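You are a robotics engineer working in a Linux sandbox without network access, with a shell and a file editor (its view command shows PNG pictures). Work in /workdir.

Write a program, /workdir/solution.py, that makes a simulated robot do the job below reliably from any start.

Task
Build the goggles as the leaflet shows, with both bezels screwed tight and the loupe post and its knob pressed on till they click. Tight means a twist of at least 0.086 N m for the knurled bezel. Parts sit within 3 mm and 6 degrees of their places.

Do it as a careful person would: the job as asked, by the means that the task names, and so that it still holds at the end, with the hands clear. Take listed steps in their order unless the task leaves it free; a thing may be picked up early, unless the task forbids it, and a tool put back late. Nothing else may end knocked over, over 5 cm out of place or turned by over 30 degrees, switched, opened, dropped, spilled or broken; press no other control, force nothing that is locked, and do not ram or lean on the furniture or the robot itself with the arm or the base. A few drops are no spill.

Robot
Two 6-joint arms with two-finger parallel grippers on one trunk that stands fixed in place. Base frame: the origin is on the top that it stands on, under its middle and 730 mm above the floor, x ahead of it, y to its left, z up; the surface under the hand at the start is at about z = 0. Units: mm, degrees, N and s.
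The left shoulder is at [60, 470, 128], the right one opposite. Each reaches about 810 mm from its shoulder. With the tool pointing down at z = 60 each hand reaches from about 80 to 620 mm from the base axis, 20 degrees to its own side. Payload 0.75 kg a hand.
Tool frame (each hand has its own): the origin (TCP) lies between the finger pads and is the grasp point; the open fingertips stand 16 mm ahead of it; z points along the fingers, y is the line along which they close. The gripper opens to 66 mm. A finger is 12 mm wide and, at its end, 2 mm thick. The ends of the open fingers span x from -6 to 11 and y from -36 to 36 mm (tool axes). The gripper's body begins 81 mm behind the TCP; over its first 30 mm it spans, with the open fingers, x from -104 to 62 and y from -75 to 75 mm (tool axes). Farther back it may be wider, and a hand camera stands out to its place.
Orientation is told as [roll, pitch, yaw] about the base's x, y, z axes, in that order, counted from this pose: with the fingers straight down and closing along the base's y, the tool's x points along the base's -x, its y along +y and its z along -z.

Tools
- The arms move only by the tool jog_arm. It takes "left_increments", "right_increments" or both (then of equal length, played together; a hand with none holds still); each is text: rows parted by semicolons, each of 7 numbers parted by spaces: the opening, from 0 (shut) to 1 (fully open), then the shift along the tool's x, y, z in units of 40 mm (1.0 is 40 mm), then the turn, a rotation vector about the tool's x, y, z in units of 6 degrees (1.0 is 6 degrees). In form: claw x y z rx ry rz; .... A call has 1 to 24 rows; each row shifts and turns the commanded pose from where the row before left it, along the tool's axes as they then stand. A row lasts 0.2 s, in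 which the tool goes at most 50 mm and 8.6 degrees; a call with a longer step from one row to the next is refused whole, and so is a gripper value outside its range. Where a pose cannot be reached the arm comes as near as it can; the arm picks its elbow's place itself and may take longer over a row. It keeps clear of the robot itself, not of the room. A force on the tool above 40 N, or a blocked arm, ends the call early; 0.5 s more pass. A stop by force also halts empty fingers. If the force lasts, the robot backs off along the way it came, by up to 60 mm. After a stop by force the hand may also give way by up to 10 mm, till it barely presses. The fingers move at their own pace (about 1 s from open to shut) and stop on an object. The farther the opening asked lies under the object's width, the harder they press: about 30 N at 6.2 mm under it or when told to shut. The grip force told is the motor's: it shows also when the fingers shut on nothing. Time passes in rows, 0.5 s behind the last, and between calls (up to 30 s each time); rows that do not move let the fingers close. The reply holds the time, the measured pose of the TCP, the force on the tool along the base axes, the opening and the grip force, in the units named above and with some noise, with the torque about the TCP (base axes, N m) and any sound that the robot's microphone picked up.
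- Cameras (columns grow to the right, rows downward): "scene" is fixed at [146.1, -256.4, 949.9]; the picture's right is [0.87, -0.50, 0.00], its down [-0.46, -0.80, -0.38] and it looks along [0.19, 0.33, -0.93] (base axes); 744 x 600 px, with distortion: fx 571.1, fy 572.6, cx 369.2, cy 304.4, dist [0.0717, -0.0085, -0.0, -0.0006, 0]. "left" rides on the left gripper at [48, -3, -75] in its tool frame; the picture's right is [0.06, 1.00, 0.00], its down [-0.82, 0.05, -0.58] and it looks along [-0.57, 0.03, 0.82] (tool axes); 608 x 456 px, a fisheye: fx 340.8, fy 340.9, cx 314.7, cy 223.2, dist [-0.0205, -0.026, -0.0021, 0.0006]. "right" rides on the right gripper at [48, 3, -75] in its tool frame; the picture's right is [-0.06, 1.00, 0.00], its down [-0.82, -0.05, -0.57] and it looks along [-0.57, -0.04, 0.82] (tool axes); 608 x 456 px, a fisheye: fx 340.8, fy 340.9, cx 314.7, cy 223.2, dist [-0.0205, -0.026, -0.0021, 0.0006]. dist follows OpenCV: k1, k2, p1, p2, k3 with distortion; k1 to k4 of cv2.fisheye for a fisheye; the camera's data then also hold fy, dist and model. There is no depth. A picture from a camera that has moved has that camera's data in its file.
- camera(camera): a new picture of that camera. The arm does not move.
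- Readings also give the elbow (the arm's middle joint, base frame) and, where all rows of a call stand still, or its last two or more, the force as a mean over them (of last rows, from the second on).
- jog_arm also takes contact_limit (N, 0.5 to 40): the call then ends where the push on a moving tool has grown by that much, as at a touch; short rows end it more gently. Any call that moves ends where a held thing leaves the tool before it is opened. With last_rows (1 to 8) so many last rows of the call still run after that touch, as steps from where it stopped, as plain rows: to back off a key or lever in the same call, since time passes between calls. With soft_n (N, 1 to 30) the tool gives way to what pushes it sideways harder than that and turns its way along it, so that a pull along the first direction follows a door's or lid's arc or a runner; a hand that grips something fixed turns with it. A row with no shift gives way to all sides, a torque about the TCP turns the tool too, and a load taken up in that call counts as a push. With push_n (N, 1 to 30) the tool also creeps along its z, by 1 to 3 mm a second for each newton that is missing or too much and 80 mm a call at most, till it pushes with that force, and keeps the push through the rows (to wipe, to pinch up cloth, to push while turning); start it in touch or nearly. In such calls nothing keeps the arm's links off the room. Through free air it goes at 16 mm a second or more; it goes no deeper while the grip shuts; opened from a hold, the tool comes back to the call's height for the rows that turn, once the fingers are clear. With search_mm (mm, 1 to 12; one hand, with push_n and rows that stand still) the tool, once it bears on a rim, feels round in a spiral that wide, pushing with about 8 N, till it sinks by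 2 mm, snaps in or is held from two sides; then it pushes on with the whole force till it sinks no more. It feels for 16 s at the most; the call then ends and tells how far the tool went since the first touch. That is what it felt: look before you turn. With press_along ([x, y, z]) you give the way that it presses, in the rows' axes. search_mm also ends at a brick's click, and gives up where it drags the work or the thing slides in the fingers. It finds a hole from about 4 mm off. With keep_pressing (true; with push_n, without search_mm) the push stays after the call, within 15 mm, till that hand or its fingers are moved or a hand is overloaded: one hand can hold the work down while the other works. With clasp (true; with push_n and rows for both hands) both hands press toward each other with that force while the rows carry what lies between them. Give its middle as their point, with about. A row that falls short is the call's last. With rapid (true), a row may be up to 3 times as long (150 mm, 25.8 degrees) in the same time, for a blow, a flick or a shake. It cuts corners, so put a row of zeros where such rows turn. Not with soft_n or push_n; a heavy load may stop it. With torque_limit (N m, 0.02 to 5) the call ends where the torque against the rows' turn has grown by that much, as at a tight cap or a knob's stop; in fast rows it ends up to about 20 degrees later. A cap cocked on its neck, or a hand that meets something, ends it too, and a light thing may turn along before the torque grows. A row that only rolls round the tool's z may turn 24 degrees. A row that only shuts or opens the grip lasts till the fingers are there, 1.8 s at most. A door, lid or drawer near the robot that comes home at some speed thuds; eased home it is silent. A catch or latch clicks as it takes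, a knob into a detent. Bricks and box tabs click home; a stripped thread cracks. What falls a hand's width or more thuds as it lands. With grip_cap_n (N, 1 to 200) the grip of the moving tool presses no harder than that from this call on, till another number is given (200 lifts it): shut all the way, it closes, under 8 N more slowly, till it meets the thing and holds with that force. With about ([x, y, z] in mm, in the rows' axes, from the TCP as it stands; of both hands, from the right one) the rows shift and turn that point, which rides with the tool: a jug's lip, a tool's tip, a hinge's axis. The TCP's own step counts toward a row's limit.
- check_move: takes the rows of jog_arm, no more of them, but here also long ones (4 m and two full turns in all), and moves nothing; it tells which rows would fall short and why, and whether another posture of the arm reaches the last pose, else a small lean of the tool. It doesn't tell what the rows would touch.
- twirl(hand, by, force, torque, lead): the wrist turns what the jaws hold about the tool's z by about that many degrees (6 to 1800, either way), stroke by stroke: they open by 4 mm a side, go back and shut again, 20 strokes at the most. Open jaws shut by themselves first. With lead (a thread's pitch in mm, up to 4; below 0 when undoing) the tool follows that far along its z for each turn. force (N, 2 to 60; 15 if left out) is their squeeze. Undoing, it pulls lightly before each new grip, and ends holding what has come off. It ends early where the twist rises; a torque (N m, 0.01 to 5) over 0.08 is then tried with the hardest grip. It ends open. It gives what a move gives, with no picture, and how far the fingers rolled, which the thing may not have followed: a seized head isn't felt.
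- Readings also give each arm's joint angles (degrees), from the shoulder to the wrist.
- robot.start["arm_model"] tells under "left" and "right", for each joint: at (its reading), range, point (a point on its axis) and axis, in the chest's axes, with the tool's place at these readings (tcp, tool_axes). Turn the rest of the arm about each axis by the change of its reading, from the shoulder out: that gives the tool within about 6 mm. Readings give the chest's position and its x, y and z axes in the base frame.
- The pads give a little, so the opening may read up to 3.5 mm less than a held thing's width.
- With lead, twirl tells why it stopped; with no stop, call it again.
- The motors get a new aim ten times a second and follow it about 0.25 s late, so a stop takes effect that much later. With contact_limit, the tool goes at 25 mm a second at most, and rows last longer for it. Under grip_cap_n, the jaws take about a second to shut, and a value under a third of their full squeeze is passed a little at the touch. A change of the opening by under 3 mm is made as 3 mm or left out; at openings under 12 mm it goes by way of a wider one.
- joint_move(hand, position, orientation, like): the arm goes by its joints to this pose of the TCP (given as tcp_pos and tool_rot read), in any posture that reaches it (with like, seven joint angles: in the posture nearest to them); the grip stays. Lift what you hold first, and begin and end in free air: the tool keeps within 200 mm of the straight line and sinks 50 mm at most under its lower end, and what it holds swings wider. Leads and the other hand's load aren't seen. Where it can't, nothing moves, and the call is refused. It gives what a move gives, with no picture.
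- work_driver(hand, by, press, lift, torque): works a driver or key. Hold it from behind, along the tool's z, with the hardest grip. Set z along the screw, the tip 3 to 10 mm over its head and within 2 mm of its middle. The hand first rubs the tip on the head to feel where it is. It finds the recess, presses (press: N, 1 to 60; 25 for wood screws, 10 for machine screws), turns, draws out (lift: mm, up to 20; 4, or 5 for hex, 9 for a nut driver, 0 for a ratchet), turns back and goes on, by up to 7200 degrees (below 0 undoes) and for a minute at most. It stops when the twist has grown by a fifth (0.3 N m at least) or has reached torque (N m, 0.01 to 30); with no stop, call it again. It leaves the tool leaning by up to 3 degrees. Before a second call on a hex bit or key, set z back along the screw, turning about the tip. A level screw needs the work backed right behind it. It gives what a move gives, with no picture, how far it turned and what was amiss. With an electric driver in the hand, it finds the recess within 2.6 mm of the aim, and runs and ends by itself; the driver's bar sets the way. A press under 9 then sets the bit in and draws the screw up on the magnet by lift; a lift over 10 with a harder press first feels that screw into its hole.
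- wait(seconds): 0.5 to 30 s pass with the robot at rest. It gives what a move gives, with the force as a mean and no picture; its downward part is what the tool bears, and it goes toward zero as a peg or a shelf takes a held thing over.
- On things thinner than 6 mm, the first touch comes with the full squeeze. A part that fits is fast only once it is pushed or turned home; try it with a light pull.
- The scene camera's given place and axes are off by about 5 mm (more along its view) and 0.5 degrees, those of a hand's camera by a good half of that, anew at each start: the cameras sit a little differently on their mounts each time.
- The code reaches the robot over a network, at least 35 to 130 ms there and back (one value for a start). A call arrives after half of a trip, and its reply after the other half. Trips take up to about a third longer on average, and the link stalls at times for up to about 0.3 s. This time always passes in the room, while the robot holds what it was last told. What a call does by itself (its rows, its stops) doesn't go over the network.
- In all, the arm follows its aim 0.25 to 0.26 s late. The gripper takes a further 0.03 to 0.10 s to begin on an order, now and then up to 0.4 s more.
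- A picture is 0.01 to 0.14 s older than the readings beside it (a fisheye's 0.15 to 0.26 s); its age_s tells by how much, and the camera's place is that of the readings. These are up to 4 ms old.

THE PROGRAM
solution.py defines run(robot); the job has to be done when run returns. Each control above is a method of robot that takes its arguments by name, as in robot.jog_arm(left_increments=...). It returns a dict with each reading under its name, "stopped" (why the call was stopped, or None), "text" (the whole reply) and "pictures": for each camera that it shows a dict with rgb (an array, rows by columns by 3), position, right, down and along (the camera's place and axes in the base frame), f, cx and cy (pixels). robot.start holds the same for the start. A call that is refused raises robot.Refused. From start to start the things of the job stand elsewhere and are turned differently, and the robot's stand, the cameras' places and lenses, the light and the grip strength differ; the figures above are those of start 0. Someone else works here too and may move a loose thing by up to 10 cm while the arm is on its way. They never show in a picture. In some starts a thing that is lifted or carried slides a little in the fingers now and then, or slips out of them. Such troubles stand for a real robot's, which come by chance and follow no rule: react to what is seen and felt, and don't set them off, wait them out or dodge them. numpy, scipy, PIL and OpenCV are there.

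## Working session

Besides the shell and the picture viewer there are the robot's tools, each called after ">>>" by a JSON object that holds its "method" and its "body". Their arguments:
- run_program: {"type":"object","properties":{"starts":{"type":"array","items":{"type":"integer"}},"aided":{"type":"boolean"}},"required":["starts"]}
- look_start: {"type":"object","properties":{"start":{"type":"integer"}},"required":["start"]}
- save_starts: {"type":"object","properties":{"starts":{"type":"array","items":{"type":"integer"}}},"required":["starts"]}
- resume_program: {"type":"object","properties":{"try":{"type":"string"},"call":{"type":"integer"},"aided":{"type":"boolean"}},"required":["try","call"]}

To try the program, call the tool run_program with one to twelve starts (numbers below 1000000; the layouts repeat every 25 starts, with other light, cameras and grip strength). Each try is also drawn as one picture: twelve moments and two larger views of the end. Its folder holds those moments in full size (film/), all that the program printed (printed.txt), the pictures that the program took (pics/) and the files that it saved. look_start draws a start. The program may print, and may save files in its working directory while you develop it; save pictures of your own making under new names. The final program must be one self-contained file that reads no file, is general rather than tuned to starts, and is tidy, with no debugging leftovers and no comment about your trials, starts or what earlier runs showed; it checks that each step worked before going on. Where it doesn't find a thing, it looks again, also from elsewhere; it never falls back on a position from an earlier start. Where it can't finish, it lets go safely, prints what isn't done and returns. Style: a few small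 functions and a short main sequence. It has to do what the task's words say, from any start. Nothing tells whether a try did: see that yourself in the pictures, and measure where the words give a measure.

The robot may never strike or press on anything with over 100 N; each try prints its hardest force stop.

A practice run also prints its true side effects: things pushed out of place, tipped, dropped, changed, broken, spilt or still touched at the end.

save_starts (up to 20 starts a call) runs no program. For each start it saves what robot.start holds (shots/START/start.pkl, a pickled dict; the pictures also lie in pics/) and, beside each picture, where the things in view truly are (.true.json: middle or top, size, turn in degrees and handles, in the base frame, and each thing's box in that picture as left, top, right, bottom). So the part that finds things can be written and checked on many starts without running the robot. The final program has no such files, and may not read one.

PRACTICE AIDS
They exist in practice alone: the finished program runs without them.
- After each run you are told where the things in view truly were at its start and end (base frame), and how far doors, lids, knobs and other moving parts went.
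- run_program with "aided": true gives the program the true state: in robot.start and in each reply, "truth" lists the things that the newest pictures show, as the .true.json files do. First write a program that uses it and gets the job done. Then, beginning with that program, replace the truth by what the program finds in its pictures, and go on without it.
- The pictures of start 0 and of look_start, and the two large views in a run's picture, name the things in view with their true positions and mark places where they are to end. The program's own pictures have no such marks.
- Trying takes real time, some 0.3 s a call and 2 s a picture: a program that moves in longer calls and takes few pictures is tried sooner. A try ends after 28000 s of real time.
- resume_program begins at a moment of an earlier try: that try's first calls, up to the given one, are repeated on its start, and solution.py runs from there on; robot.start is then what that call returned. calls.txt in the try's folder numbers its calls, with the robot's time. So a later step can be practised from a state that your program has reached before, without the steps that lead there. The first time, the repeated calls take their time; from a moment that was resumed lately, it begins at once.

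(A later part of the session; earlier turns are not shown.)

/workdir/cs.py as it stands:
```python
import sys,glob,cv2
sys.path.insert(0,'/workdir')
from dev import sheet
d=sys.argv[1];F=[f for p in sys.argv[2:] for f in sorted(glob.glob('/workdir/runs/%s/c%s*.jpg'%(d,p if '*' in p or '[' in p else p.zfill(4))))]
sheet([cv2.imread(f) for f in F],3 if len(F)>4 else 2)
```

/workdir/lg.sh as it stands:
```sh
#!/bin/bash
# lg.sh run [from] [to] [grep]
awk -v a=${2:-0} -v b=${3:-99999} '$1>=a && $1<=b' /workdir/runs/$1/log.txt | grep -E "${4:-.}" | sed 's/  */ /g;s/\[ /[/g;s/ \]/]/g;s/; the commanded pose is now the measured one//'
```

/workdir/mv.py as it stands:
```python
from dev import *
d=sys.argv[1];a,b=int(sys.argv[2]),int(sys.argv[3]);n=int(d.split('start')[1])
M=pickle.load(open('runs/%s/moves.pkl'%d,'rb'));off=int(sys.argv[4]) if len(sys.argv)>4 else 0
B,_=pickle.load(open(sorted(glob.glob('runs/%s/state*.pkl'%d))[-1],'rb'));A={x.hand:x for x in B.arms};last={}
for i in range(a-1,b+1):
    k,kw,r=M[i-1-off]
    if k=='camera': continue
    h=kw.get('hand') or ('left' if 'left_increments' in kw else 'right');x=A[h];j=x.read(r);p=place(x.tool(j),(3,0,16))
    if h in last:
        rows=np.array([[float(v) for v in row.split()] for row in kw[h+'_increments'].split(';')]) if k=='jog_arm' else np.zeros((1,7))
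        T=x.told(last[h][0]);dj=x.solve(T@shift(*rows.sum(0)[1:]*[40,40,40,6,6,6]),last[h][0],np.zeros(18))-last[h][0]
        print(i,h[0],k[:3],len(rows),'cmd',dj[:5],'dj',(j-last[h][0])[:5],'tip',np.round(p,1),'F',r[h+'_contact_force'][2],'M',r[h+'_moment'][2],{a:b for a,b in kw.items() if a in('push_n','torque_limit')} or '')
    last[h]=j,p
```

```bash
cd /workdir; ./lg.sh 035_start30 0 9999 | awk '/== 1/{p=1}p' | cut -c1-150 | head -30; ./lg.sh 035_start26 0 9999 | awk '/== 1/{p=1}/== 2/{p=0}/== 6/{p=1}/== 7/{p=0}p' | cut -c1-150 | head -70; ls runs/035_start30/film
```

```text
88 == 1 orange lens t=577
88 plan orange lens ('left', 'tilt 0', 'yaws -37 -60') 3s
88 plan orange lens ('left', 'tilt 0', 'yaws -37 -60') 3s
95 see orange lens 0.87 moved [0.26 0.07 0.16 -0.02 -0.02 -0.3] own [-0.06 0.11 0.23 -0.4 -0.47]
96 settle 0 [-0.08 -0.86 1.67] ang [0.01 -0.09 0.26] F 2.7
98 see orange lens 0.87 moved [0.12 -0.14 0.03 -0.03 -0.04 -0.57] own [-0.04 0.06 -0.02 -0.5 -0.62]
103 settle 5 [0.39 0.09 0.14] ang [-0.02 -0.82 -0.4] F 2.2
107 inhand 0.84 w 46.0 [0.28 0.24 0.02 -0.04 -0.11 0.] at [3.34 0.03 15.81]
109 ! left stopped in row 9 (left hand): the held thing left the tool None []
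110 TROUBLE lib.Trouble: stopped in row 9 (left hand): the held thing left the tool
116 LOCATE orange lens
183 TROUBLE lib.Trouble: the right arm cannot get near there
189 LOCATE orange lens
254 TROUBLE lib.Trouble: the right arm cannot get near there
260 LOCATE orange lens
325 TROUBLE lib.Trouble: the right arm cannot get near there
331 LOCATE orange lens
396 TROUBLE lib.Trouble: the right arm cannot get near there
402 LOCATE orange lens
467 TROUBLE lib.Trouble: the right arm cannot get near there
473 LOCATE orange lens
538 TROUBLE lib.Trouble: the right arm cannot get near there
544 LOCATE orange lens
609 TROUBLE lib.Trouble: the right arm cannot get near there
615 FAILED orange lens
616 END t=1639
92 == 1 orange lens t=624
92 plan orange lens ('left', 'tilt 0', 'yaws -32 -60') 1s
92 plan orange lens ('left', 'tilt 0', 'yaws -32 -60') 0s
99 see orange lens 0.81 moved [0.75 0.23 0.12 -0.07 -0.03 0.11] own [-0.19 0.3 0.94 -1.25 -0.35]
101 settle 1 [-0.7 -0. 1.13] ang [0. 0.26 0.08] F 3.8
103 see orange lens 0.81 moved [0.2 -0.33 0.08 -0.06 -0.02 -0.69] own [-0.17 0.35 0.33 -1.42 -0.45]
116 settle 13 [-0.22 -0.15 0.78] ang [0.09 -0.56 -0.72] F 0.2
120 inhand 0.76 w 46.0 [0.87 -0.85 -0.97 -2.71 -2.17 0.] at [3.84 0.11 17.53]
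122 ! left stopped in row 5 (left hand): the held thing left the tool None []
123 TROUBLE lib.Trouble: stopped in row 5 (left hand): the held thing left the tool
129 LOCATE orange lens
180 found [403.03 180.21 8.8] 0.1 6
180 plan orange lens ('left', 'tilt 0', 'yaws -70 -60') 1s
180 plan orange lens ('left', 'tilt 0', 'yaws -70 -60') 1s
185 see orange lens 0.8 moved [0.56 0.29 0.27 -0.13 -0.07 -0.26] own [-0.03 0. -0.05 -1. -0.33]
186 settle 0 [0.52 -0.42 2.09] ang [-0.04 0.29 -0.09] F 2.1
188 see orange lens 0.81 moved [0.16 -0.27 0.05 -0.06 -0.02 -0.11] own [0.05 -0.11 -0.07 -1.53 -0.49]
194 settle 6 [-0.33 -0.21 0.49] ang [-0.22 -0.63 -0.11] F 7.3
198 inhand 0.76 w 46.4 [-5.55 -2.85 0.04 -0.13 -0.05 0.] at [3.16 0.06 16.13]
203 inhand 0.73 w 46.0 [-0.09 0.14 -0. -0.08 0.04 -0.] at [3.32 0.02 16.13]
203 see frame 0.7 moved [0.25 -0.18 0.2 0.1 -0.08 -0.16] own [-0.08 -0.06 0.26 0.02 0.43]
218 settle 14 [0.36 -0.39 -0.26] ang [-0.02 0.16 -0.24] F 1.1
227 see frame 0.69 moved [0.3 0.18 -0.13 -0.03 -0.04 -0.09] own [-0.04 -0.03 -0.18 -0.15 0.19]
227 see frame 0.67 moved [-0.06 0.29 0.11 0.02 0.01 0.13] own [-0.04 0.21 0.51 0.04 0.11]
227 INSPECT orange lens 0.76 [0.19 3.97 1.4 0.] [0.13 -0.13 3.97 1.32 0.47]
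227 PINCH (np.float64(0.0), np.float64(0.0), 36.8) 158.98 60 46.6
233 see frame 0.73 moved [0.08 0.24 -0.02 0.03 0.01 0.08] own [-0.04 -0.04 0.05 0.14 0.25]
252 settle 18 [-0.05 0.55 -0.27] ang [-0.42 0.29 0.15] F 0.1
261 see frame 0.71 moved [0.32 0.56 -0.02 -0.01 0. 0.07] own [-0.05 -0.04 0.02 0.08 0.29]
261 see frame 0.66 moved [-0.36 -0.39 -0.04 -0.04 0.01 0.] own [-0.47 -0.79 -0.44 -0.56 0.19]
261 INSPECT orange lens 0.77 [0.16 4.99 3.45 0.] [-0.09 0.13 4.99 2.61 2.26]
261 PINCH (np.float64(0.0), np.float64(0.0), 36.8) 219.86 60 46.6
268 see frame 0.72 moved [-0.41 -0.12 -0.06 0.02 -0.11 0.1] own [0.1 0.05 -0.3 0.01 -0.33]
281 settle 12 [0.02 -0.41 0.02] ang [-0.38 -0.41 -0.28] F -2.7
290 see frame 0.74 moved [-0.22 0.25 0.08 -0.03 0.02 -0.04] own [0.03 -0. -0.03 -0.15 -0.22]
290 see frame 0.73 moved [0.11 -0.1 0.01 -0.01 0. -0.03] own [0.09 -0.13 0.12 -0.08 -0.01]
290 INSPECT orange lens 0.85 [0.34 -0.67 0.25 0.] [0.32 0.11 -0.67 -0.2 0.16]
290 DONE orange lens
543 == 6 loupe post t=1831
543 plan loupe post ('right', 'tilt 7', 'yaws 48 59') 0s
543 plan loupe post ('right', 'tilt 7', 'yaws 48 59') 0s
549 see loupe post 0.62 moved [0.03 0.82 -0.31 -0.01 0.1 0.06] own [-0.17 -0.21 0.85 -0.11 -0.03]
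552 settle 2 [-0.84 0.23 3.29] ang [0.01 -0.31 0.09] F 0.5
554 see loupe post 0.64 moved [-0.18 -0.17 0.08 -0.04 -0.01 0.07] own [-0.21 -0.1 0.49 -0.13 -0.12]
555 settle 0 [-0.35 0.24 -1.19] ang [0.04 0.07 0.07] F 1.0
556 TROUBLE lib.Trouble: it is not well between the fingers
562 plan loupe post ('right', 'tilt 7', 'yaws 48 59') 0s
562 plan loupe post ('right', 'tilt 7', 'yaws 48 59') 0s
568 see loupe post 0.63 moved [0.5 0.1 -0.08 0.04 -0.02 0.] own [-0.15 -0.18 0.86 -0.1 -0.14]
571 settle 2 [0.46 -0.14 0.09] ang [-0.12 -0.2 0.18] F 0.4
573 see loupe post 0.65 moved [-0.05 0.02 0.06 0. 0. 0.] own [-0.11 -0.02 0.44 0.1 -0.08]
574 settle 0 [0.44 -0.57 0.78] ang [-0.04 0.01 0.18] F 2.3
578 inhand 0.65 w 4.8 [0.46 -0.26 -0.04 0.27 -0.07 0.] at [3.2 0.04 13.86]
583 inhand 0.64 w 4.8 [0.02 0.07 -0.03 0.17 -0.07 -0.] at [3.15 0.07 13.9]
583 see frame 0.64 moved [0.07 -0.36 0.22 0. 0.02 0.11] own [0.05 0.03 -0.54 -0.19 -0.08]
600 lower True 16 [-0.54 0.19 -6.35] ang [-0.11 -0.19 0.16] F 1.6
601 push 3 went [0.72 0.58 -4.24] F 7.4
602 push 6 went [0. 0. 0.] F 7.5
603 push 9 went [0.29 0.7 0.04] F 11.7
604 push 12 went [0.1 0.2 -0.19] F 12.1
605 ! right None snap []
605 push 15 went [-0.2 0.2 -0.97] F 14.8
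606 push 15 went [0.2 -0.1 0.] F 15.8
616 see frame 0.66 moved [0.11 0.17 -0.02 -0.06 0.02 0.1] own [0.06 0.02 -0.63 -0.35 -0.05]
616 see frame 0.63 moved [0.06 -0.04 -0.11 -0.04 0.01 -0.06] own [-0.04 -0.11 -0.47 -0.08 0.09]
616 INSPECT loupe post 0.56 [0.5 0.78 0.15 0.] [-0.06 0.49 0.78 -0.15 -0.]
616 DONE loupe post
00_0s.png
01_22s.png
02_79s.png
03_100s.png
04_127s.png
05_159s.png
06_221s.png
07_274s.png
08_338s.png
09_434s.png
10_567s.png
11_711s.png
```

```bash
cd /workdir; python mv.py 035_start26 552 557; python mv.py 035_start22 498 585 | cut -c1-130; python mv.py 035_start26 100 123| cut -c1-130
```

```text
552 r jog 1 cmd [-0.06 -0.    0.38 -0.   -0.35] dj [-0.01 -0.08  0.39  0.01 -0.21] tip [446.5 -32.1  62.1] F 0.5 M 0.0 
553 r jog 1 cmd [0. 0. 0. 0. 0.] dj [-0.    0.05 -0.04  0.   -0.01] tip [446.6 -32.   61.8] F 0.7 M 0.01 
555 r jog 4 cmd [-0.05  1.05  1.99 -0.02 -2.49] dj [ 0.01  1.01  2.31 -0.07 -2.91] tip [446.8 -32.1  39.8] F 1.0 M -0.04 
556 r jog 1 cmd [0. 0. 0. 0. 0.] dj [-0.14  0.48 -0.3   0.18  0.71] tip [446.  -34.2  36.2] F 0.0 M 0.01 
499 l jog 3 cmd [ 0.   -1.2   4.54 -0.03 -3.38] dj [ 0.01 -0.89  4.99 -0.08 -3.61] tip [354.8 -27.4  96.1] F 1.4 M 0.0 
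500 l jog 1 cmd [-0.   -0.01  0.39  0.   -0.33] dj [ 0.01 -0.47  1.21  0.   -0.74] tip [354.3 -26.6  94.4] F 0.5 M -0.02 
501 l jog 1 cmd [-0.    0.    0.01 -0.   -0.17] dj [-0.03 -0.12  0.26  0.02 -0.29] tip [354.7 -26.8  94.2] F 0.8 M 0.03 
502 l jog 1 cmd [ 0.01  0.    0.38  0.   -0.44] dj [ 0.02 -0.13  0.24 -0.05 -0.33] tip [354.9 -27.2  94.3] F 0.6 M -0.04 
503 l jog 1 cmd [ 0.01 -0.    0.38  0.   -0.34] dj [-0.    0.05  0.09  0.02 -0.28] tip [355.2 -27.9  93.4] F 2.1 M 0.02 
504 l jog 1 cmd [ 0.01 -0.    0.38  0.   -0.21] dj [ 0.02 -0.01  0.31 -0.07 -0.38] tip [355.5 -28.2  91.9] F 1.4 M 0.0 
505 l jog 1 cmd [ 0.01 -0.   -0.01  0.    0.21] dj [-0.02 -0.11  0.68 -0.03 -0.28] tip [355.2 -27.1  89.4] F -0.4 M 0.01 
506 l jog 1 cmd [ 0.03  0.01  0.37  0.   -0.35] dj [ 0.    0.04 -0.11 -0.    0.07] tip [355.2 -27.2  89.6] F 0.5 M 0.02 
507 l jog 1 cmd [ 0.03  0.    0.38  0.   -0.34] dj [ 0.03 -0.06  0.14  0.01 -0.1 ] tip [354.9 -27.3  89.4] F 0.3 M -0.01 
508 l jog 1 cmd [ 0.01 -0.    0.38  0.   -0.36] dj [ 0.02 -0.05  0.09 -0.06 -0.11] tip [355.  -27.4  89.5] F 2.1 M 0.02 
509 l jog 1 cmd [ 0.01 -0.    0.39  0.   -0.33] dj [-0.   -0.26  0.51 -0.05 -0.46] tip [355.2 -27.4  89.5] F 6.2 M 0.02 
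510 l joi 1 cmd [0. 0. 0. 0. 0.] dj [ 0.02  0.07 -0.15 -0.02  0.35] tip [354.7 -26.8  89.5] F -3.0 M 0.01 
511 l jog 3 cmd [ 0.    1.75 -5.17 -0.01  4.52] dj [ 0.03  0.73 -3.85  0.    3.62] tip [353.7 -25.6 102.3] F -2.5 M -0.02 
512 l jog 1 cmd [ 0.    0.27 -0.71 -0.01  0.95] dj [ 0.02  0.68 -1.57 -0.01  1.55] tip [353.  -24.6 103.6] F -2.1 M -0.04 
513 l jog 1 cmd [-0.15 -0.38 -0.44  0.3  -0.34] dj [-0.01 -0.08  0.17  0.02 -0.87] tip [354.4 -27.  103.7] F 1.6 M 0.03 
514 l jog 1 cmd [-0.09  0.01  0.    0.11  0.12] dj [-0.16 -0.04  0.1   0.5   0.05] tip [354.  -26.7 103.5] F -0.7 M 0.0 
515 l jog 1 cmd [0. 0. 0. 0. 0.] dj [-0.05  0.07 -0.17  0.06  0.17] tip [354.1 -26.4 103.6] F -2.0 M -0.02 
517 l jog 1 cmd [ 0.17 -1.99  3.73 -0.27 -2.91] dj [ 0.   -0.82  3.11 -0.03 -2.51] tip [354.3 -26.4  95.5] F 0.6 M 0.01 
518 l jog 1 cmd [ 0.    0.    0.01  0.   -0.22] dj [ 0.02 -0.03  0.04 -0.13 -0.16] tip [354.7 -26.7  95.7] F 1.1 M 0.0 
519 l jog 1 cmd [ 0.02 -0.    0.39  0.   -0.45] dj [-0.   -0.16  0.28  0.02 -0.25] tip [354.7 -26.8  95.9] F -1.8 M -0.03 
520 l jog 1 cmd [ 0.02 -0.    0.39  0.   -0.43] dj [ 0.01  0.09  0.06 -0.09 -0.6 ] tip [355.9 -28.4  94.8] F 0.9 M 0.0 
521 l jog 1 cmd [ 0.03 -0.   -0.02  0.    0.3 ] dj [-0.01 -0.14  0.54 -0.02 -0.26] tip [355.7 -27.7  93.3] F 1.5 M 0.01 
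522 l jog 1 cmd [ 0.05 -0.   -0.01  0.    0.16] dj [ 0.2   0.08 -0.02 -0.11  0.16] tip [354.  -28.   92.6] F -0.1 M -0.01 
523 l jog 1 cmd [-0.07 -0.   -0.   -0.    0.04] dj [ 0.    0.01 -0.05 -0.    0.04] tip [354.  -28.   92.8] F -0.5 M -0.02 
524 l jog 1 cmd [-0.07 -0.   -0.   -0.    0.04] dj [-0.03 -0.06  0.07  0.05  0.21] tip [353.7 -27.1  93. ] F -1.8 M -0.01 
525 l jog 1 cmd [-0.06 -0.    0.01 -0.   -0.15] dj [ 0.02 -0.1   0.14 -0.06 -0.12] tip [353.7 -27.1  93.3] F -1.4 M -0.03 
526 l jog 1 cmd [-0.06 -0.    0.01 -0.   -0.14] dj [-0.07  0.17 -0.74  0.08  0.5 ] tip [354.3 -27.3  95.5] F -2.1 M -0.03 
527 l jog 1 cmd [-0.03 -0.01  0.4  -0.   -0.39] dj [-0.03 -0.08  0.12 -0.06 -0.12] tip [354.8 -27.1  95.7] F -1.1 M 0.0 
528 l jog 1 cmd [ 0.01 -0.01  0.4   0.   -0.37] dj [-0.08 -0.13  0.2   0.05 -0.51] tip [356.  -27.9  96. ] F 1.4 M -0.01 
529 l jog 1 cmd [ 0.05  0.   -0.01  0.    0.22] dj [-0.01  0.08  0.31 -0.02 -0.24] tip [356.1 -27.7  93.6] F 0.7 M 0.02 
530 l jog 1 cmd [ 0.07 -0.   -0.01  0.    0.19] dj [ 0.02 -0.23  0.86 -0.02 -0.49] tip [355.5 -27.   91.3] F 1.5 M 0.01 
531 l jog 1 cmd [ 0.05 -0.   -0.    0.    0.02] dj [ 0.01  0.13 -0.11 -0.02  0.12] tip [355.3 -26.9  90.6] F 0.9 M -0.01 
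532 l jog 1 cmd [ 0.05 -0.    0.    0.   -0.02] dj [-0.01 -0.03  0.14  0.06 -0.04] tip [355.  -26.7  90.1] F 1.6 M 0.0 
533 l jog 1 cmd [ 0.04  0.    0.    0.   -0.09] dj [ 0.02 -0.11  0.19 -0.06 -0.16] tip [355.1 -26.7  90.2] F 1.7 M 0.01 
534 l jog 1 cmd [ 0.04  0.    0.    0.   -0.08] dj [ 0.1  -0.03 -0.01 -0.01  0.04] tip [354.1 -27.1  90.5] F -1.3 M -0.02 
535 l jog 1 cmd [-0.03 -0.    0.01 -0.   -0.1 ] dj [-0.    0.   -0.02  0.    0.02] tip [354.1 -27.1  90.6] F -0.5 M 0.01 
536 l jog 1 cmd [-0.03 -0.    0.01 -0.   -0.1 ] dj [ 0.01 -0.   -0.28  0.02  0.14] tip [354.3 -27.5  92.1] F -2.8 M -0.02 
537 l jog 1 cmd [-0.04  0.    0.38 -0.   -0.36] dj [-0.   -0.01 -0.01  0.02 -0.12] tip [354.5 -28.   92.3] F 0.5 M 0.02 
538 l joi 1 cmd [0. 0. 0. 0. 0.] dj [ 0.    0.05  0.24 -0.03 -0.01] tip [354.1 -27.2  90.5] F -1.4 M 0.0 
539 l jog 3 cmd [ 0.    1.71 -4.75 -0.01  4.16] dj [ 0.01  1.16 -4.79  0.    4.13] tip [353.6 -26.6 104. ] F -3.4 M 0.01 
540 l jog 1 cmd [ 0.    0.53 -1.1  -0.01  1.03] dj [-0.    0.78 -1.53  0.    1.26] tip [353.4 -26.3 104.1] F -3.1 M -0.04 
541 l jog 1 cmd [-0.1  -2.08  0.77  0.05 -0.81] dj [-0.01 -0.2   0.52  0.   -0.71] tip [354.1 -27.3 103.6] F -2.2 M -0.02 
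542 l jog 1 cmd [-0.08 -0.    0.01  0.05 -0.06] dj [ 0.   -0.32 -0.18 -0.02 -0.12] tip [354.7 -28.2 107.7] F 1.6 M -0.02 
543 l jog 1 cmd [0. 0. 0. 0. 0.] dj [-0.03 -0.1   0.17  0.08 -0.14] tip [354.7 -28.2 107.9] F 1.7 M 0.01 
545 l jog 2 cmd [-0.05 -0.67  3.37  0.03 -2.71] dj [ 0.02 -0.93  4.   -0.07 -2.99] tip [354.4 -27.5  96.2] F 1.8 M 0.02 
546 l jog 1 cmd [-0.02  0.    0.38 -0.   -0.38] dj [-0.17 -0.11  0.33  0.08 -0.28] tip [355.6 -26.9  95.6] F 0.8 M 0.02 
547 l jog 1 cmd [ 0.07  0.    0.    0.   -0.05] dj [-0.    0.01 -0.05  0.    0.04] tip [355.6 -26.8  95.8] F -0.5 M -0.01 
548 l jog 1 cmd [ 0.07  0.    0.    0.   -0.05] dj [-0.    0.01 -0.05  0.    0.04] tip [355.6 -26.8  96. ] F -1.0 M 0.02 
549 l jog 1 cmd [ 0.07 -0.    0.    0.   -0.05] dj [ 0.    0.1  -0.25  0.    0.15] tip [355.7 -27.   96.3] F 0.0 M 0.0 
550 l jog 1 cmd [ 0.07  0.    0.    0.   -0.01] dj [ 0.01  0.02 -0.06 -0.    0.04] tip [355.6 -27.1  96.4] F -0.4 M -0.03 
551 l jog 1 cmd [ 0.06 -0.    0.39  0.   -0.34] dj [ 0.07 -0.07  0.13 -0.01 -0.05] tip [354.9 -27.3  96.4] F -1.4 M 0.0 
552 l jog 1 cmd [ 0.02 -0.01  0.4   0.   -0.37] dj [ 0.03 -0.23  0.75  0.06 -0.95] tip [355.1 -28.7  94.9] F 0.5 M 0.05 
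553 l jog 1 cmd [-0.02 -0.   -0.01 -0.    0.21] dj [0.   0.02 0.02 0.05 0.18] tip [354.5 -28.1  94.5] F -1.7 M -0.04 
554 l jog 1 cmd [-0.03  0.    0.37 -0.   -0.27] dj [ 0.01  0.17 -0.14  0.12  0.13] tip [354.  -28.3  93.5] F 1.2 M 0.01 
555 l jog 1 cmd [-0.07 -0.   -0.   -0.    0.03] dj [-0.   -0.04  0.07  0.   -0.03] tip [354.  -28.2  93.5] F 1.2 M -0.03 
556 l jog 1 cmd [-0.07 -0.   -0.   -0.    0.02] dj [ 0.01 -0.12  0.43  0.01 -0.32] tip [353.8 -28.1  92.4] F -0.2 M 0.01 
557 l jog 1 cmd [-0.08 -0.    0.   -0.   -0.01] dj [-0.03  0.04 -0.09 -0.01  0.06] tip [354.1 -28.   92.5] F -1.2 M 0.01 
558 l jog 1 cmd [-0.06 -0.    0.   -0.   -0.  ] dj [-0.09 -0.07  0.05  0.01  0.01] tip [354.8 -27.4  92.9] F -1.3 M 0.05 
559 l jog 1 cmd [ 0.    0.    0.38  0.   -0.37] dj [-0.05  0.07 -0.13 -0.04 -0.16] tip [355.8 -28.   93. ] F 0.4 M 0.02 
560 l jog 1 cmd [ 0.05 -0.   -0.01  0.    0.16] dj [-0.04 -0.03  0.27  0.07 -0.17] tip [355.8 -27.7  91.8] F 1.1 M 0.04 
561 l jog 1 cmd [ 0.06 -0.   -0.01  0.    0.11] dj [ 0.03 -0.06  0.22 -0.05  0.26] tip [354.9 -26.3  91.1] F 1.4 M 0.02 
562 l jog 1 cmd [ 0.05 -0.    0.01  0.   -0.22] dj [-0.03  0.01 -0.12  0.08  0.04] tip [354.9 -26.5  91.6] F -2.7 M -0.04 
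563 l jog 1 cmd [ 0.05 -0.    0.01  0.   -0.17] dj [ 0.04 -0.05 -0.   -0.07 -0.03] tip [354.9 -26.7  92.1] F -1.3 M -0.04 
564 l jog 1 cmd [ 0.03 -0.    0.01  0.   -0.14] dj [ 0.09  0.07 -0.49  0.03  0.02] tip [354.7 -28.6  94.1] F 1.0 M 0.0 
565 l jog 1 cmd [-0.04 -0.   -0.01 -0.    0.16] dj [ 0.03  0.02 -0.02 -0.07 -0.07] tip [354.8 -28.9  94.1] F 2.2 M 0.02 
566 l joi 1 cmd [0. 0. 0. 0. 0.] dj [ 0.    0.02 -0.04 -0.02  0.16] tip [354.6 -28.5  94.1] F -2.4 M -0.04 
567 l jog 3 cmd [ 0.    1.9  -5.45 -0.01  4.53] dj [-0.01  1.13 -4.86 -0.01  4.22] tip [354.1 -27.4 108.1] F -2.6 M 0.0 
568 l jog 1 cmd [ 0.01 -0.5   0.15 -0.2  -0.32] dj [-0.01  0.03 -0.1  -0.3  -0.21] tip [355.7 -27.7 108.4] F 0.9 M 0.02 
569 l jog 1 cmd [ 0.03 -0.49  0.38  0.14  0.05] dj [ 0.02  0.15  0.06  0.12 -0.05] tip [355.2 -28.  106.6] F -1.4 M 0.01 
570 l jog 1 cmd [0. 0. 0. 0. 0.] dj [-0.   -0.03  0.02  0.    0.01] tip [355.2 -27.9 106.8] F -0.6 M 0.02 
572 l jog 2 cmd [ 0.02 -1.66  4.01  0.02 -3.04] dj [-0.04 -0.9   3.7   0.07 -2.72] tip [354.8 -27.1  96.3] F 1.0 M 0.01 
573 l jog 1 cmd [ 0.02 -0.    0.39  0.   -0.38] dj [-0.01 -0.01  0.27  0.02 -0.4 ] tip [355.2 -27.6  95. ] F 1.4 M 0.01 
574 l jog 1 cmd [ 0.02 -0.    0.38  0.   -0.26] dj [ 0.01 -0.16  1.08 -0.02 -0.78] tip [354.9 -27.1  90.9] F 1.2 M 0.02 
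575 l jog 1 cmd [ 0.02  0.01  0.37  0.   -0.37] dj [ 0.04  0.01  0.09  0.01 -0.25] tip [354.8 -27.9  90.3] F 1.6 M 0.0 
576 l jog 1 cmd [-0.01  0.    0.37 -0.   -0.25] dj [-0.02 -0.34  0.88 -0.01 -0.53] tip [354.6 -27.1  89. ] F -0.4 M -0.02 
577 l jog 1 cmd [ 0.01  0.01  0.37 -0.   -0.4 ] dj [ 0.01  0.07 -0.18 -0.    0.1 ] tip [354.6 -27.3  89.2] F 1.3 M 0.03 
578 l jog 1 cmd [-0.    0.    0.38  0.   -0.37] dj [-0.01 -0.08  0.15  0.02 -0.2 ] tip [354.8 -27.6  89.3] F 3.1 M 0.0 
579 l jog 1 cmd [ 0.   -0.    0.38  0.   -0.31] dj [ 0.01 -0.33  0.63 -0.03 -0.54] tip [354.9 -27.6  89.3] F -0.7 M -0.01 
580 l jog 1 cmd [ 0.01  0.    0.37  0.   -0.29] dj [-0.   -0.01  0.02  0.01 -0.02] tip [354.9 -27.6  89.3] F 4.1 M 0.0 
581 l jog 1 cmd [ 0.01 -0.    0.38  0.   -0.29] dj [-0.02 -0.38  0.72  0.02 -0.62] tip [355.  -27.6  89.3] F 7.6 M -0.01 
582 l joi 1 cmd [0. 0. 0. 0. 0.] dj [-0.03  0.07 -0.14  0.07  0.14] tip [355.  -27.5  89.3] F 0.4 M -0.05 
583 l jog 3 cmd [-0.    1.64 -4.95  0.    4.22] dj [ 0.04  0.71 -3.78 -0.06  3.63] tip [354.1 -26.3 102. ] F -1.4 M -0.02 
584 l joi 1 cmd [0. 0. 0. 0. 0.] dj [-0.   -0.04 -0.18 -0.    0.21] tip [354.  -26.1 103.3] F 0.7 M 0.04 
585 l jog 1 cmd [ 0.    0.75 -1.57 -0.    1.28] dj [0. 0. 0. 0. 0.] tip [354.  -26.1 103.3] F -2.0 M -0.03 
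101 l jog 1 cmd [-0.06 -0.    0.34 -0.   -0.39] dj [-0.03 -0.    0.44  0.   -0.33] tip [420.5 220.7  28.2] F 3.8 M -0.01 
102 l jog 1 cmd [0. 0. 0. 0. 0.] dj [ 0.   -0.01  0.08 -0.   -0.07] tip [420.3 220.8  27.9] F 2.3 M 0.01 
104 l jog 1 cmd [-0.04 -0.    0.43 -0.   -0.83] dj [-0.02  0.02  0.33 -0.01 -0.95] tip [421.6 220.1  26.2] F 2.5 M 0.06 
105 l jog 1 cmd [-0.02 -0.    0.44 -0.   -0.57] dj [-0.02  0.01  0.4  -0.   -0.51] tip [421.3 220.6  24.2] F 3.0 M 0.04 
106 l jog 1 cmd [-0.   -0.    0.44 -0.   -0.68] dj [-0.18  0.06  0.51  0.11 -0.87] tip [421.8 221.5  21.4] F 2.3 M -0.02 
107 l jog 1 cmd [ 0.09 -0.    0.16  0.   -0.24] dj [ 0.    0.03  0.17 -0.   -0.2 ] tip [421.6 221.7  20.4] F 2.2 M -0.01 
108 l jog 1 cmd [ 0.09 -0.    0.05  0.   -0.13] dj [-0.   -0.    0.05 -0.   -0.05] tip [421.5 221.8  20.2] F 2.2 M -0.02 
109 l jog 1 cmd [ 0.1  -0.    0.03  0.   -0.12] dj [-0.04  0.    0.04  0.11 -0.04] tip [421.3 221.7  20. ] F 1.4 M -0.01 
110 l jog 1 cmd [ 0.09 -0.    0.01  0.   -0.09] dj [ 0.21  0.03  0.15 -0.12 -0.48] tip [421.3 220.3  19.1] F 1.7 M 0.01 
111 l jog 1 cmd [-0.02  0.   -0.09  0.    0.22] dj [-0.   -0.    0.05 -0.   -0.05] tip [421.2 220.4  18.9] F 1.4 M 0.03 
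112 l jog 1 cmd [-0.02 -0.   -0.11  0.    0.23] dj [0.05 0.05 0.09 0.   0.06] tip [420.3 220.6  18.1] F 0.7 M 0.03 
113 l jog 1 cmd [-0.05 -0.   -0.2  -0.    0.21] dj [-0.03 -0.    0.02  0.01  0.28] tip [419.4 221.5  18. ] F -0.7 M 0.01 
114 l jog 1 cmd [-0.03 -0.   -0.21 -0.    0.01] dj [-0.02  0.   -0.01 -0.    0.  ] tip [419.5 221.6  18. ] F -0.8 M 0.0 
115 l jog 1 cmd [-0.02 -0.   -0.21 -0.    0.01] dj [-0.03  0.02 -0.25  0.    0.23] tip [420.2 221.4  19. ] F -0.5 M 0.02 
116 l jog 1 cmd [ 0.   -0.   -0.1  -0.   -0.05] dj [ 0.03 -0.04 -0.3  -0.    0.24] tip [420.9 220.6  20.7] F 0.2 M 0.05 
117 l jog 1 cmd [0. 0. 0. 0. 0.] dj [ 0.05  0.07 -0.08 -0.12 -0.4 ] tip [422.4 219.5  20.5] F 1.1 M 0.01 
118 l jog 5 cmd [-0.01 -3.56 -2.19 -0.01  4.07] dj [-0.06 -2.5  -1.6   0.01  3.8 ] tip [422.2 220.1  47.2] F -2.8 M 0.03 
119 l jog 1 cmd [0. 0. 0. 0. 0.] dj [ 0.01 -0.02 -0.05  0.    0.07] tip [422.2 220.   47.6] F -3.6 M -0.01 
121 l jog 2 cmd [-0.01 -1.72 -1.39 -0.    2.82] dj [ 0.01 -1.57 -1.54 -0.1   3.11] tip [421.6 220.6  66.9] F -2.7 M 0.0 
122 l jog 12 cmd [ 21.91  36.99 -63.53  -0.58  31.9 ] dj [ 9.6   4.89 -7.12 -0.27  3.84] tip [389.8 150.8  63.2] F -0.9 M 0.03 
123 l joi 1 cmd [0. 0. 0. 0. 0.] dj [ 0.01 -0.03  0.05  0.1  -0.02] tip [389.4 150.5  63.2] F -0.7 M 0.0 
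```

View /workdir/runs/035_start30/film.png

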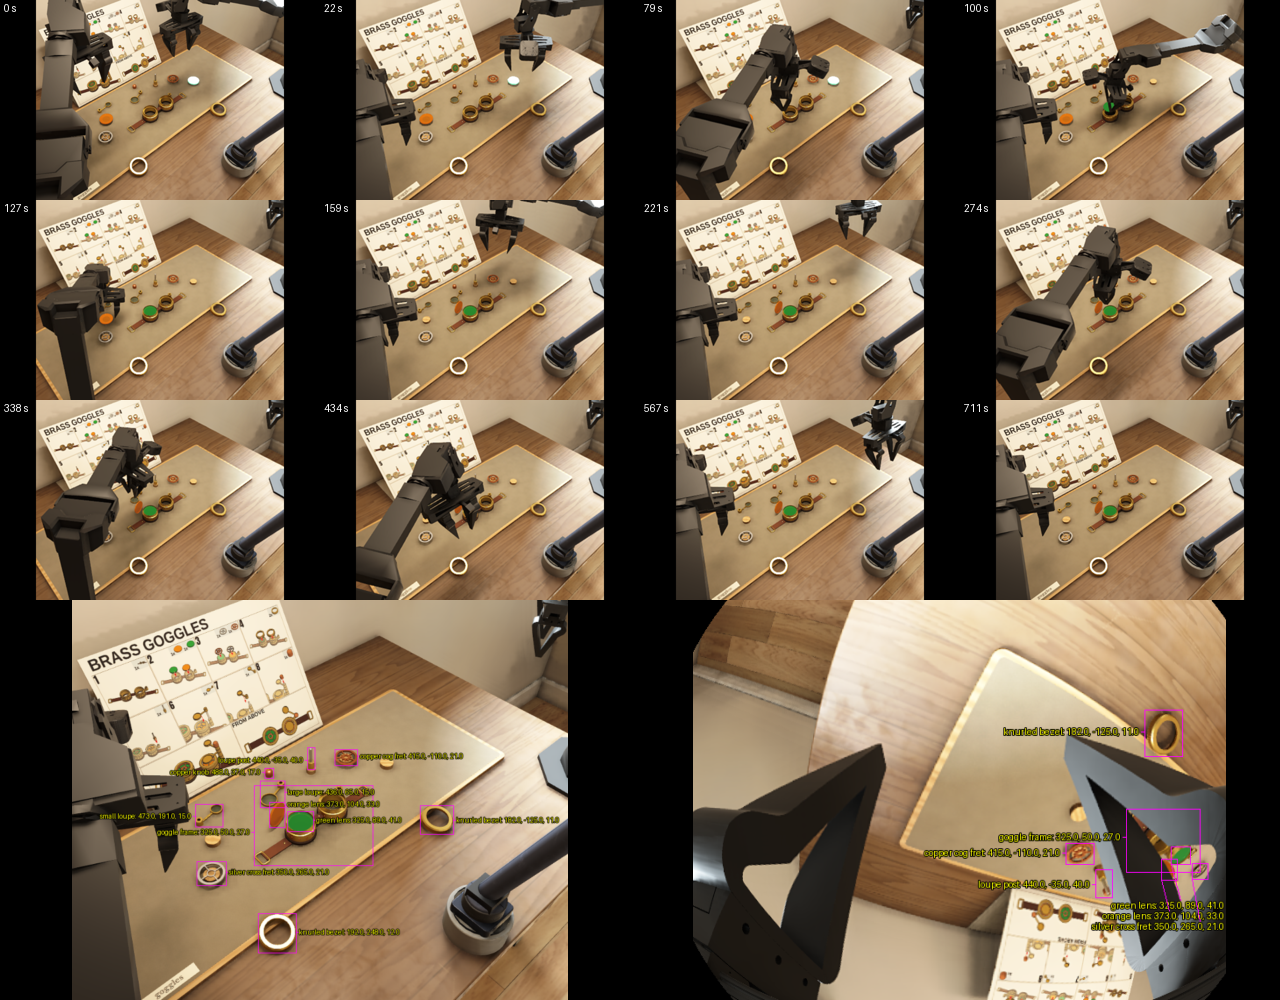

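```bash
cd /workdir; python cs.py 035_start26 '0227_sits' '0225_sits' '0259_sits' '0261_sits' '0290_sits' '0198_held' '0120_held' 2>&1 | tail -1; ls runs/035_start26/c02[0-9]*; python cs.py 035_start26 '02[2-9]*sits' '0198*' '0120*'; for d in runs/03[345]_*; do echo -n "$(basename $d): "; ./lg.sh $(basename $d) 0 9999 ' lower |== [6-9]' | awk '/==/{printf " |%s ", $3;next}{printf "%s:%s:%s,%s,%s ", substr($3,1,1),$4,$5,$6,$7}' ; echo; done
```

```text
runs/035_start26/c0203_held.jpg
runs/035_start26/c0203_see.jpg
runs/035_start26/c0224_see.jpg
runs/035_start26/c0224_sits.jpg
runs/035_start26/c0227_see.jpg
runs/035_start26/c0227_sits.jpg
runs/035_start26/c0233_see.jpg
runs/035_start26/c0258_see.jpg
runs/035_start26/c0258_sits.jpg
runs/035_start26/c0261_see.jpg
runs/035_start26/c0261_sits.jpg
runs/035_start26/c0268_see.jpg
runs/035_start26/c0287_see.jpg
runs/035_start26/c0287_sits.jpg
runs/035_start26/c0290_see.jpg
runs/035_start26/c0290_sits.jpg
runs/035_start26/c0296_see.jpg
033_start6: T:7:[0.51,-0.44,-2.83] T:8:[-0.25,0.13,-4.47]  |6 T:18:[0.04,0.61,-4.14]  |7 T:15:[0.41,0.42,-2.27]  |8 T:4:[0.14,0.62,-2.37]  |9 T:4:[-0.09,0.64,-2.87]  |7  |8 
033_start8: T:5:[0.64,-0.47,-2.39] T:10:[-0.02,-0.53,-2.78]  |6 T:4:[-0.47,0.26,-2.04]  |7 T:6:[-0.08,-0.25,-3.04]  |8 T:7:[-0.09,-0.27,-3.78]  |9 T:14:[-0.29,0.39,-3.76]  |7  |8 
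034_start12: T:7:[0.01,0.48,-2.05] T:5:[0.52,0.79,-2.16]  |6 T:4:[0.13,0.41,-2.47]  |7 T:12:[0.36,-0.48,-3.42]  |8 T:17:[0.28,-0.03,-2.49]  |9 T:7:[0.03,0.17,-4.03]  |7  |8 
034_start14: T:9:[0.58,0.04,-3.22] T:14:[0.46,-0.01,-2.22]  |6 T:4:[-0.1,-0.43,-4.23]  |7 T:6:[0.17,-0.06,-3.17]  |8 T:6:[0.49,0.39,-2.39]  |9 T:3:[0.07,0.18,-2.7]  |7  |8 
034_start2: F:20:[-0.43,0.8,0.09] T:6:[0.18,-0.16,-2.35] T:11:[-0.24,0.11,-2.68]  |6 T:3:[0.25,-0.01,-2.32]  |7 T:7:[0.32,0.11,-2.96]  |8 T:11:[-0.19,0.64,-3.53]  |9 T:10:[-0.95,0.03,-3.71]  |7  |8 
034_start9: T:4:[-0.17,-0.12,-2.14] T:10:[-0.37,0.12,-3.87]  |6 T:17:[-0.38,0.03,-2.87]  |7 T:7:[-0.21,-0.07,-3.89]  |8 T:10:[0.12,0.62,-5.02]  |9 T:6:[0.76,-0.21,-2.71]  |7  |8 
035_start16: T:14:[0.76,-1.6,-2.53] T:10:[0.,0.04,-2.48]  |6 T:7:[-0.66,-0.17,-3.14]  |7 T:13:[0.28,-0.18,-4.52]  |8 T:9:[-0.05,0.3,-2.06]  |9 T:7:[0.56,0.41,-3.24]  |7  |8 
035_start17: T:4:[-0.19,0.04,-2.91] T:17:[-0.05,-0.1,-3.15]  |6 T:12:[0.76,1.28,-2.44]  |7 T:8:[-0.28,0.17,-4.44]  |8 T:6:[-0.2,0.84,-2.59]  |9 T:17:[0.04,0.23,-2.49]  |7  |8 
035_start19: T:17:[-0.17,0.57,-2.06] T:8:[0.06,-0.26,-2.65]  |6 F:14:[0.8,1.01,-0.99] T:8:[-0.33,0.3,-4.04]  |7 T:7:[0.19,0.35,-4.14]  |8 T:16:[0.22,0.19,-2.37]  |9 T:10:[-0.29,0.45,-2.24]  |7  |8 
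035_start22: T:4:[0.06,0.84,-2.] F:20:[0.23,-0.33,-1.64] T:11:[0.22,-0.42,-3.01]  |6 T:6:[-0.27,0.34,-3.39]  |7 F:10:[0.45,-0.1,-1.25] F:20:[-0.28,-0.63,1.52] F:20:[0.04,-1.32,3.31] F:9:[0.4,-0.23,-1.42] 
035_start24: T:5:[0.51,0.57,-2.1] T:6:[-0.64,-0.11,-3.19]  |6 T:6:[-0.3,0.14,-3.75]  |7 F:20:[-0.07,0.27,-6.2]  |8 T:4:[0.17,0.28,-2.37]  |9 T:9:[0.3,0.55,-2.02]  |7  |8 
035_start25: T:4:[0.18,0.25,-2.01] T:12:[-0.53,-0.53,-2.06]  |6 T:6:[0.27,0.11,-7.99]  |7 T:14:[0.47,0.07,-3.38]  |8 T:10:[0.21,-0.08,-3.78]  |9 T:13:[-0.3,-0.28,-2.42]  |7  |8 
035_start26: T:4:[0.24,-0.25,-2.36] T:12:[-0.12,-0.54,-2.01]  |6 T:16:[-0.54,0.19,-6.35]  |7 T:16:[0.23,-0.2,-5.18]  |8 T:4:[0.07,0.44,-2.78]  |9 T:10:[-0.01,0.69,-3.44]  |7  |8 
035_start28: T:11:[0.08,0.05,-2.35] T:7:[-0.02,0.16,-3.29]  |6 T:9:[-0.11,0.37,-3.36]  |7 T:5:[0.43,0.35,-2.65]  |8 T:10:[0.64,-0.12,-3.19]  |9 T:6:[0.13,-0.02,-4.19]  |7  |8 
035_start29: T:4:[-0.17,-0.27,-3.49] T:8:[0.03,0.44,-3.25]  |6 F:9:[0.13,0.86,-1.39] F:20:[-0.59,0.33,-1.76] F:8:[0.21,1.34,-0.77] T:14:[-0.09,0.44,-4.05]  |7 T:11:[0.36,0.03,-3.01]  |8 F:20:[-0.19,-0.22,-1.42] T:11:[0.21,0.31,-3.05]  |9 T:7:[0.08,0.03,-2.76]  |7  |8 
035_start30: 
035_start32: T:6:[-0.27,0.58,-2.4] T:4:[-0.08,-0.1,-2.14]  |6 T:10:[-0.29,0.07,-4.01]  |7 T:12:[0.36,0.04,-3.94]  |8 T:17:[-0.05,0.39,-3.62]  |9 T:10:[-0.19,0.22,-4.63]  |7  |8 
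035_start35: T:6:[0.69,-0.37,-2.21] T:12:[-0.59,-0.01,-5.05]  |6 F:5:[0.2,0.57,-1.39] T:5:[-0.33,0.34,-2.38]  |7 T:4:[0.33,0.57,-2.68]  |8 T:4:[0.25,0.69,-4.71]  |9 T:6:[0.07,-0.01,-5.44]  |7  |8 
```

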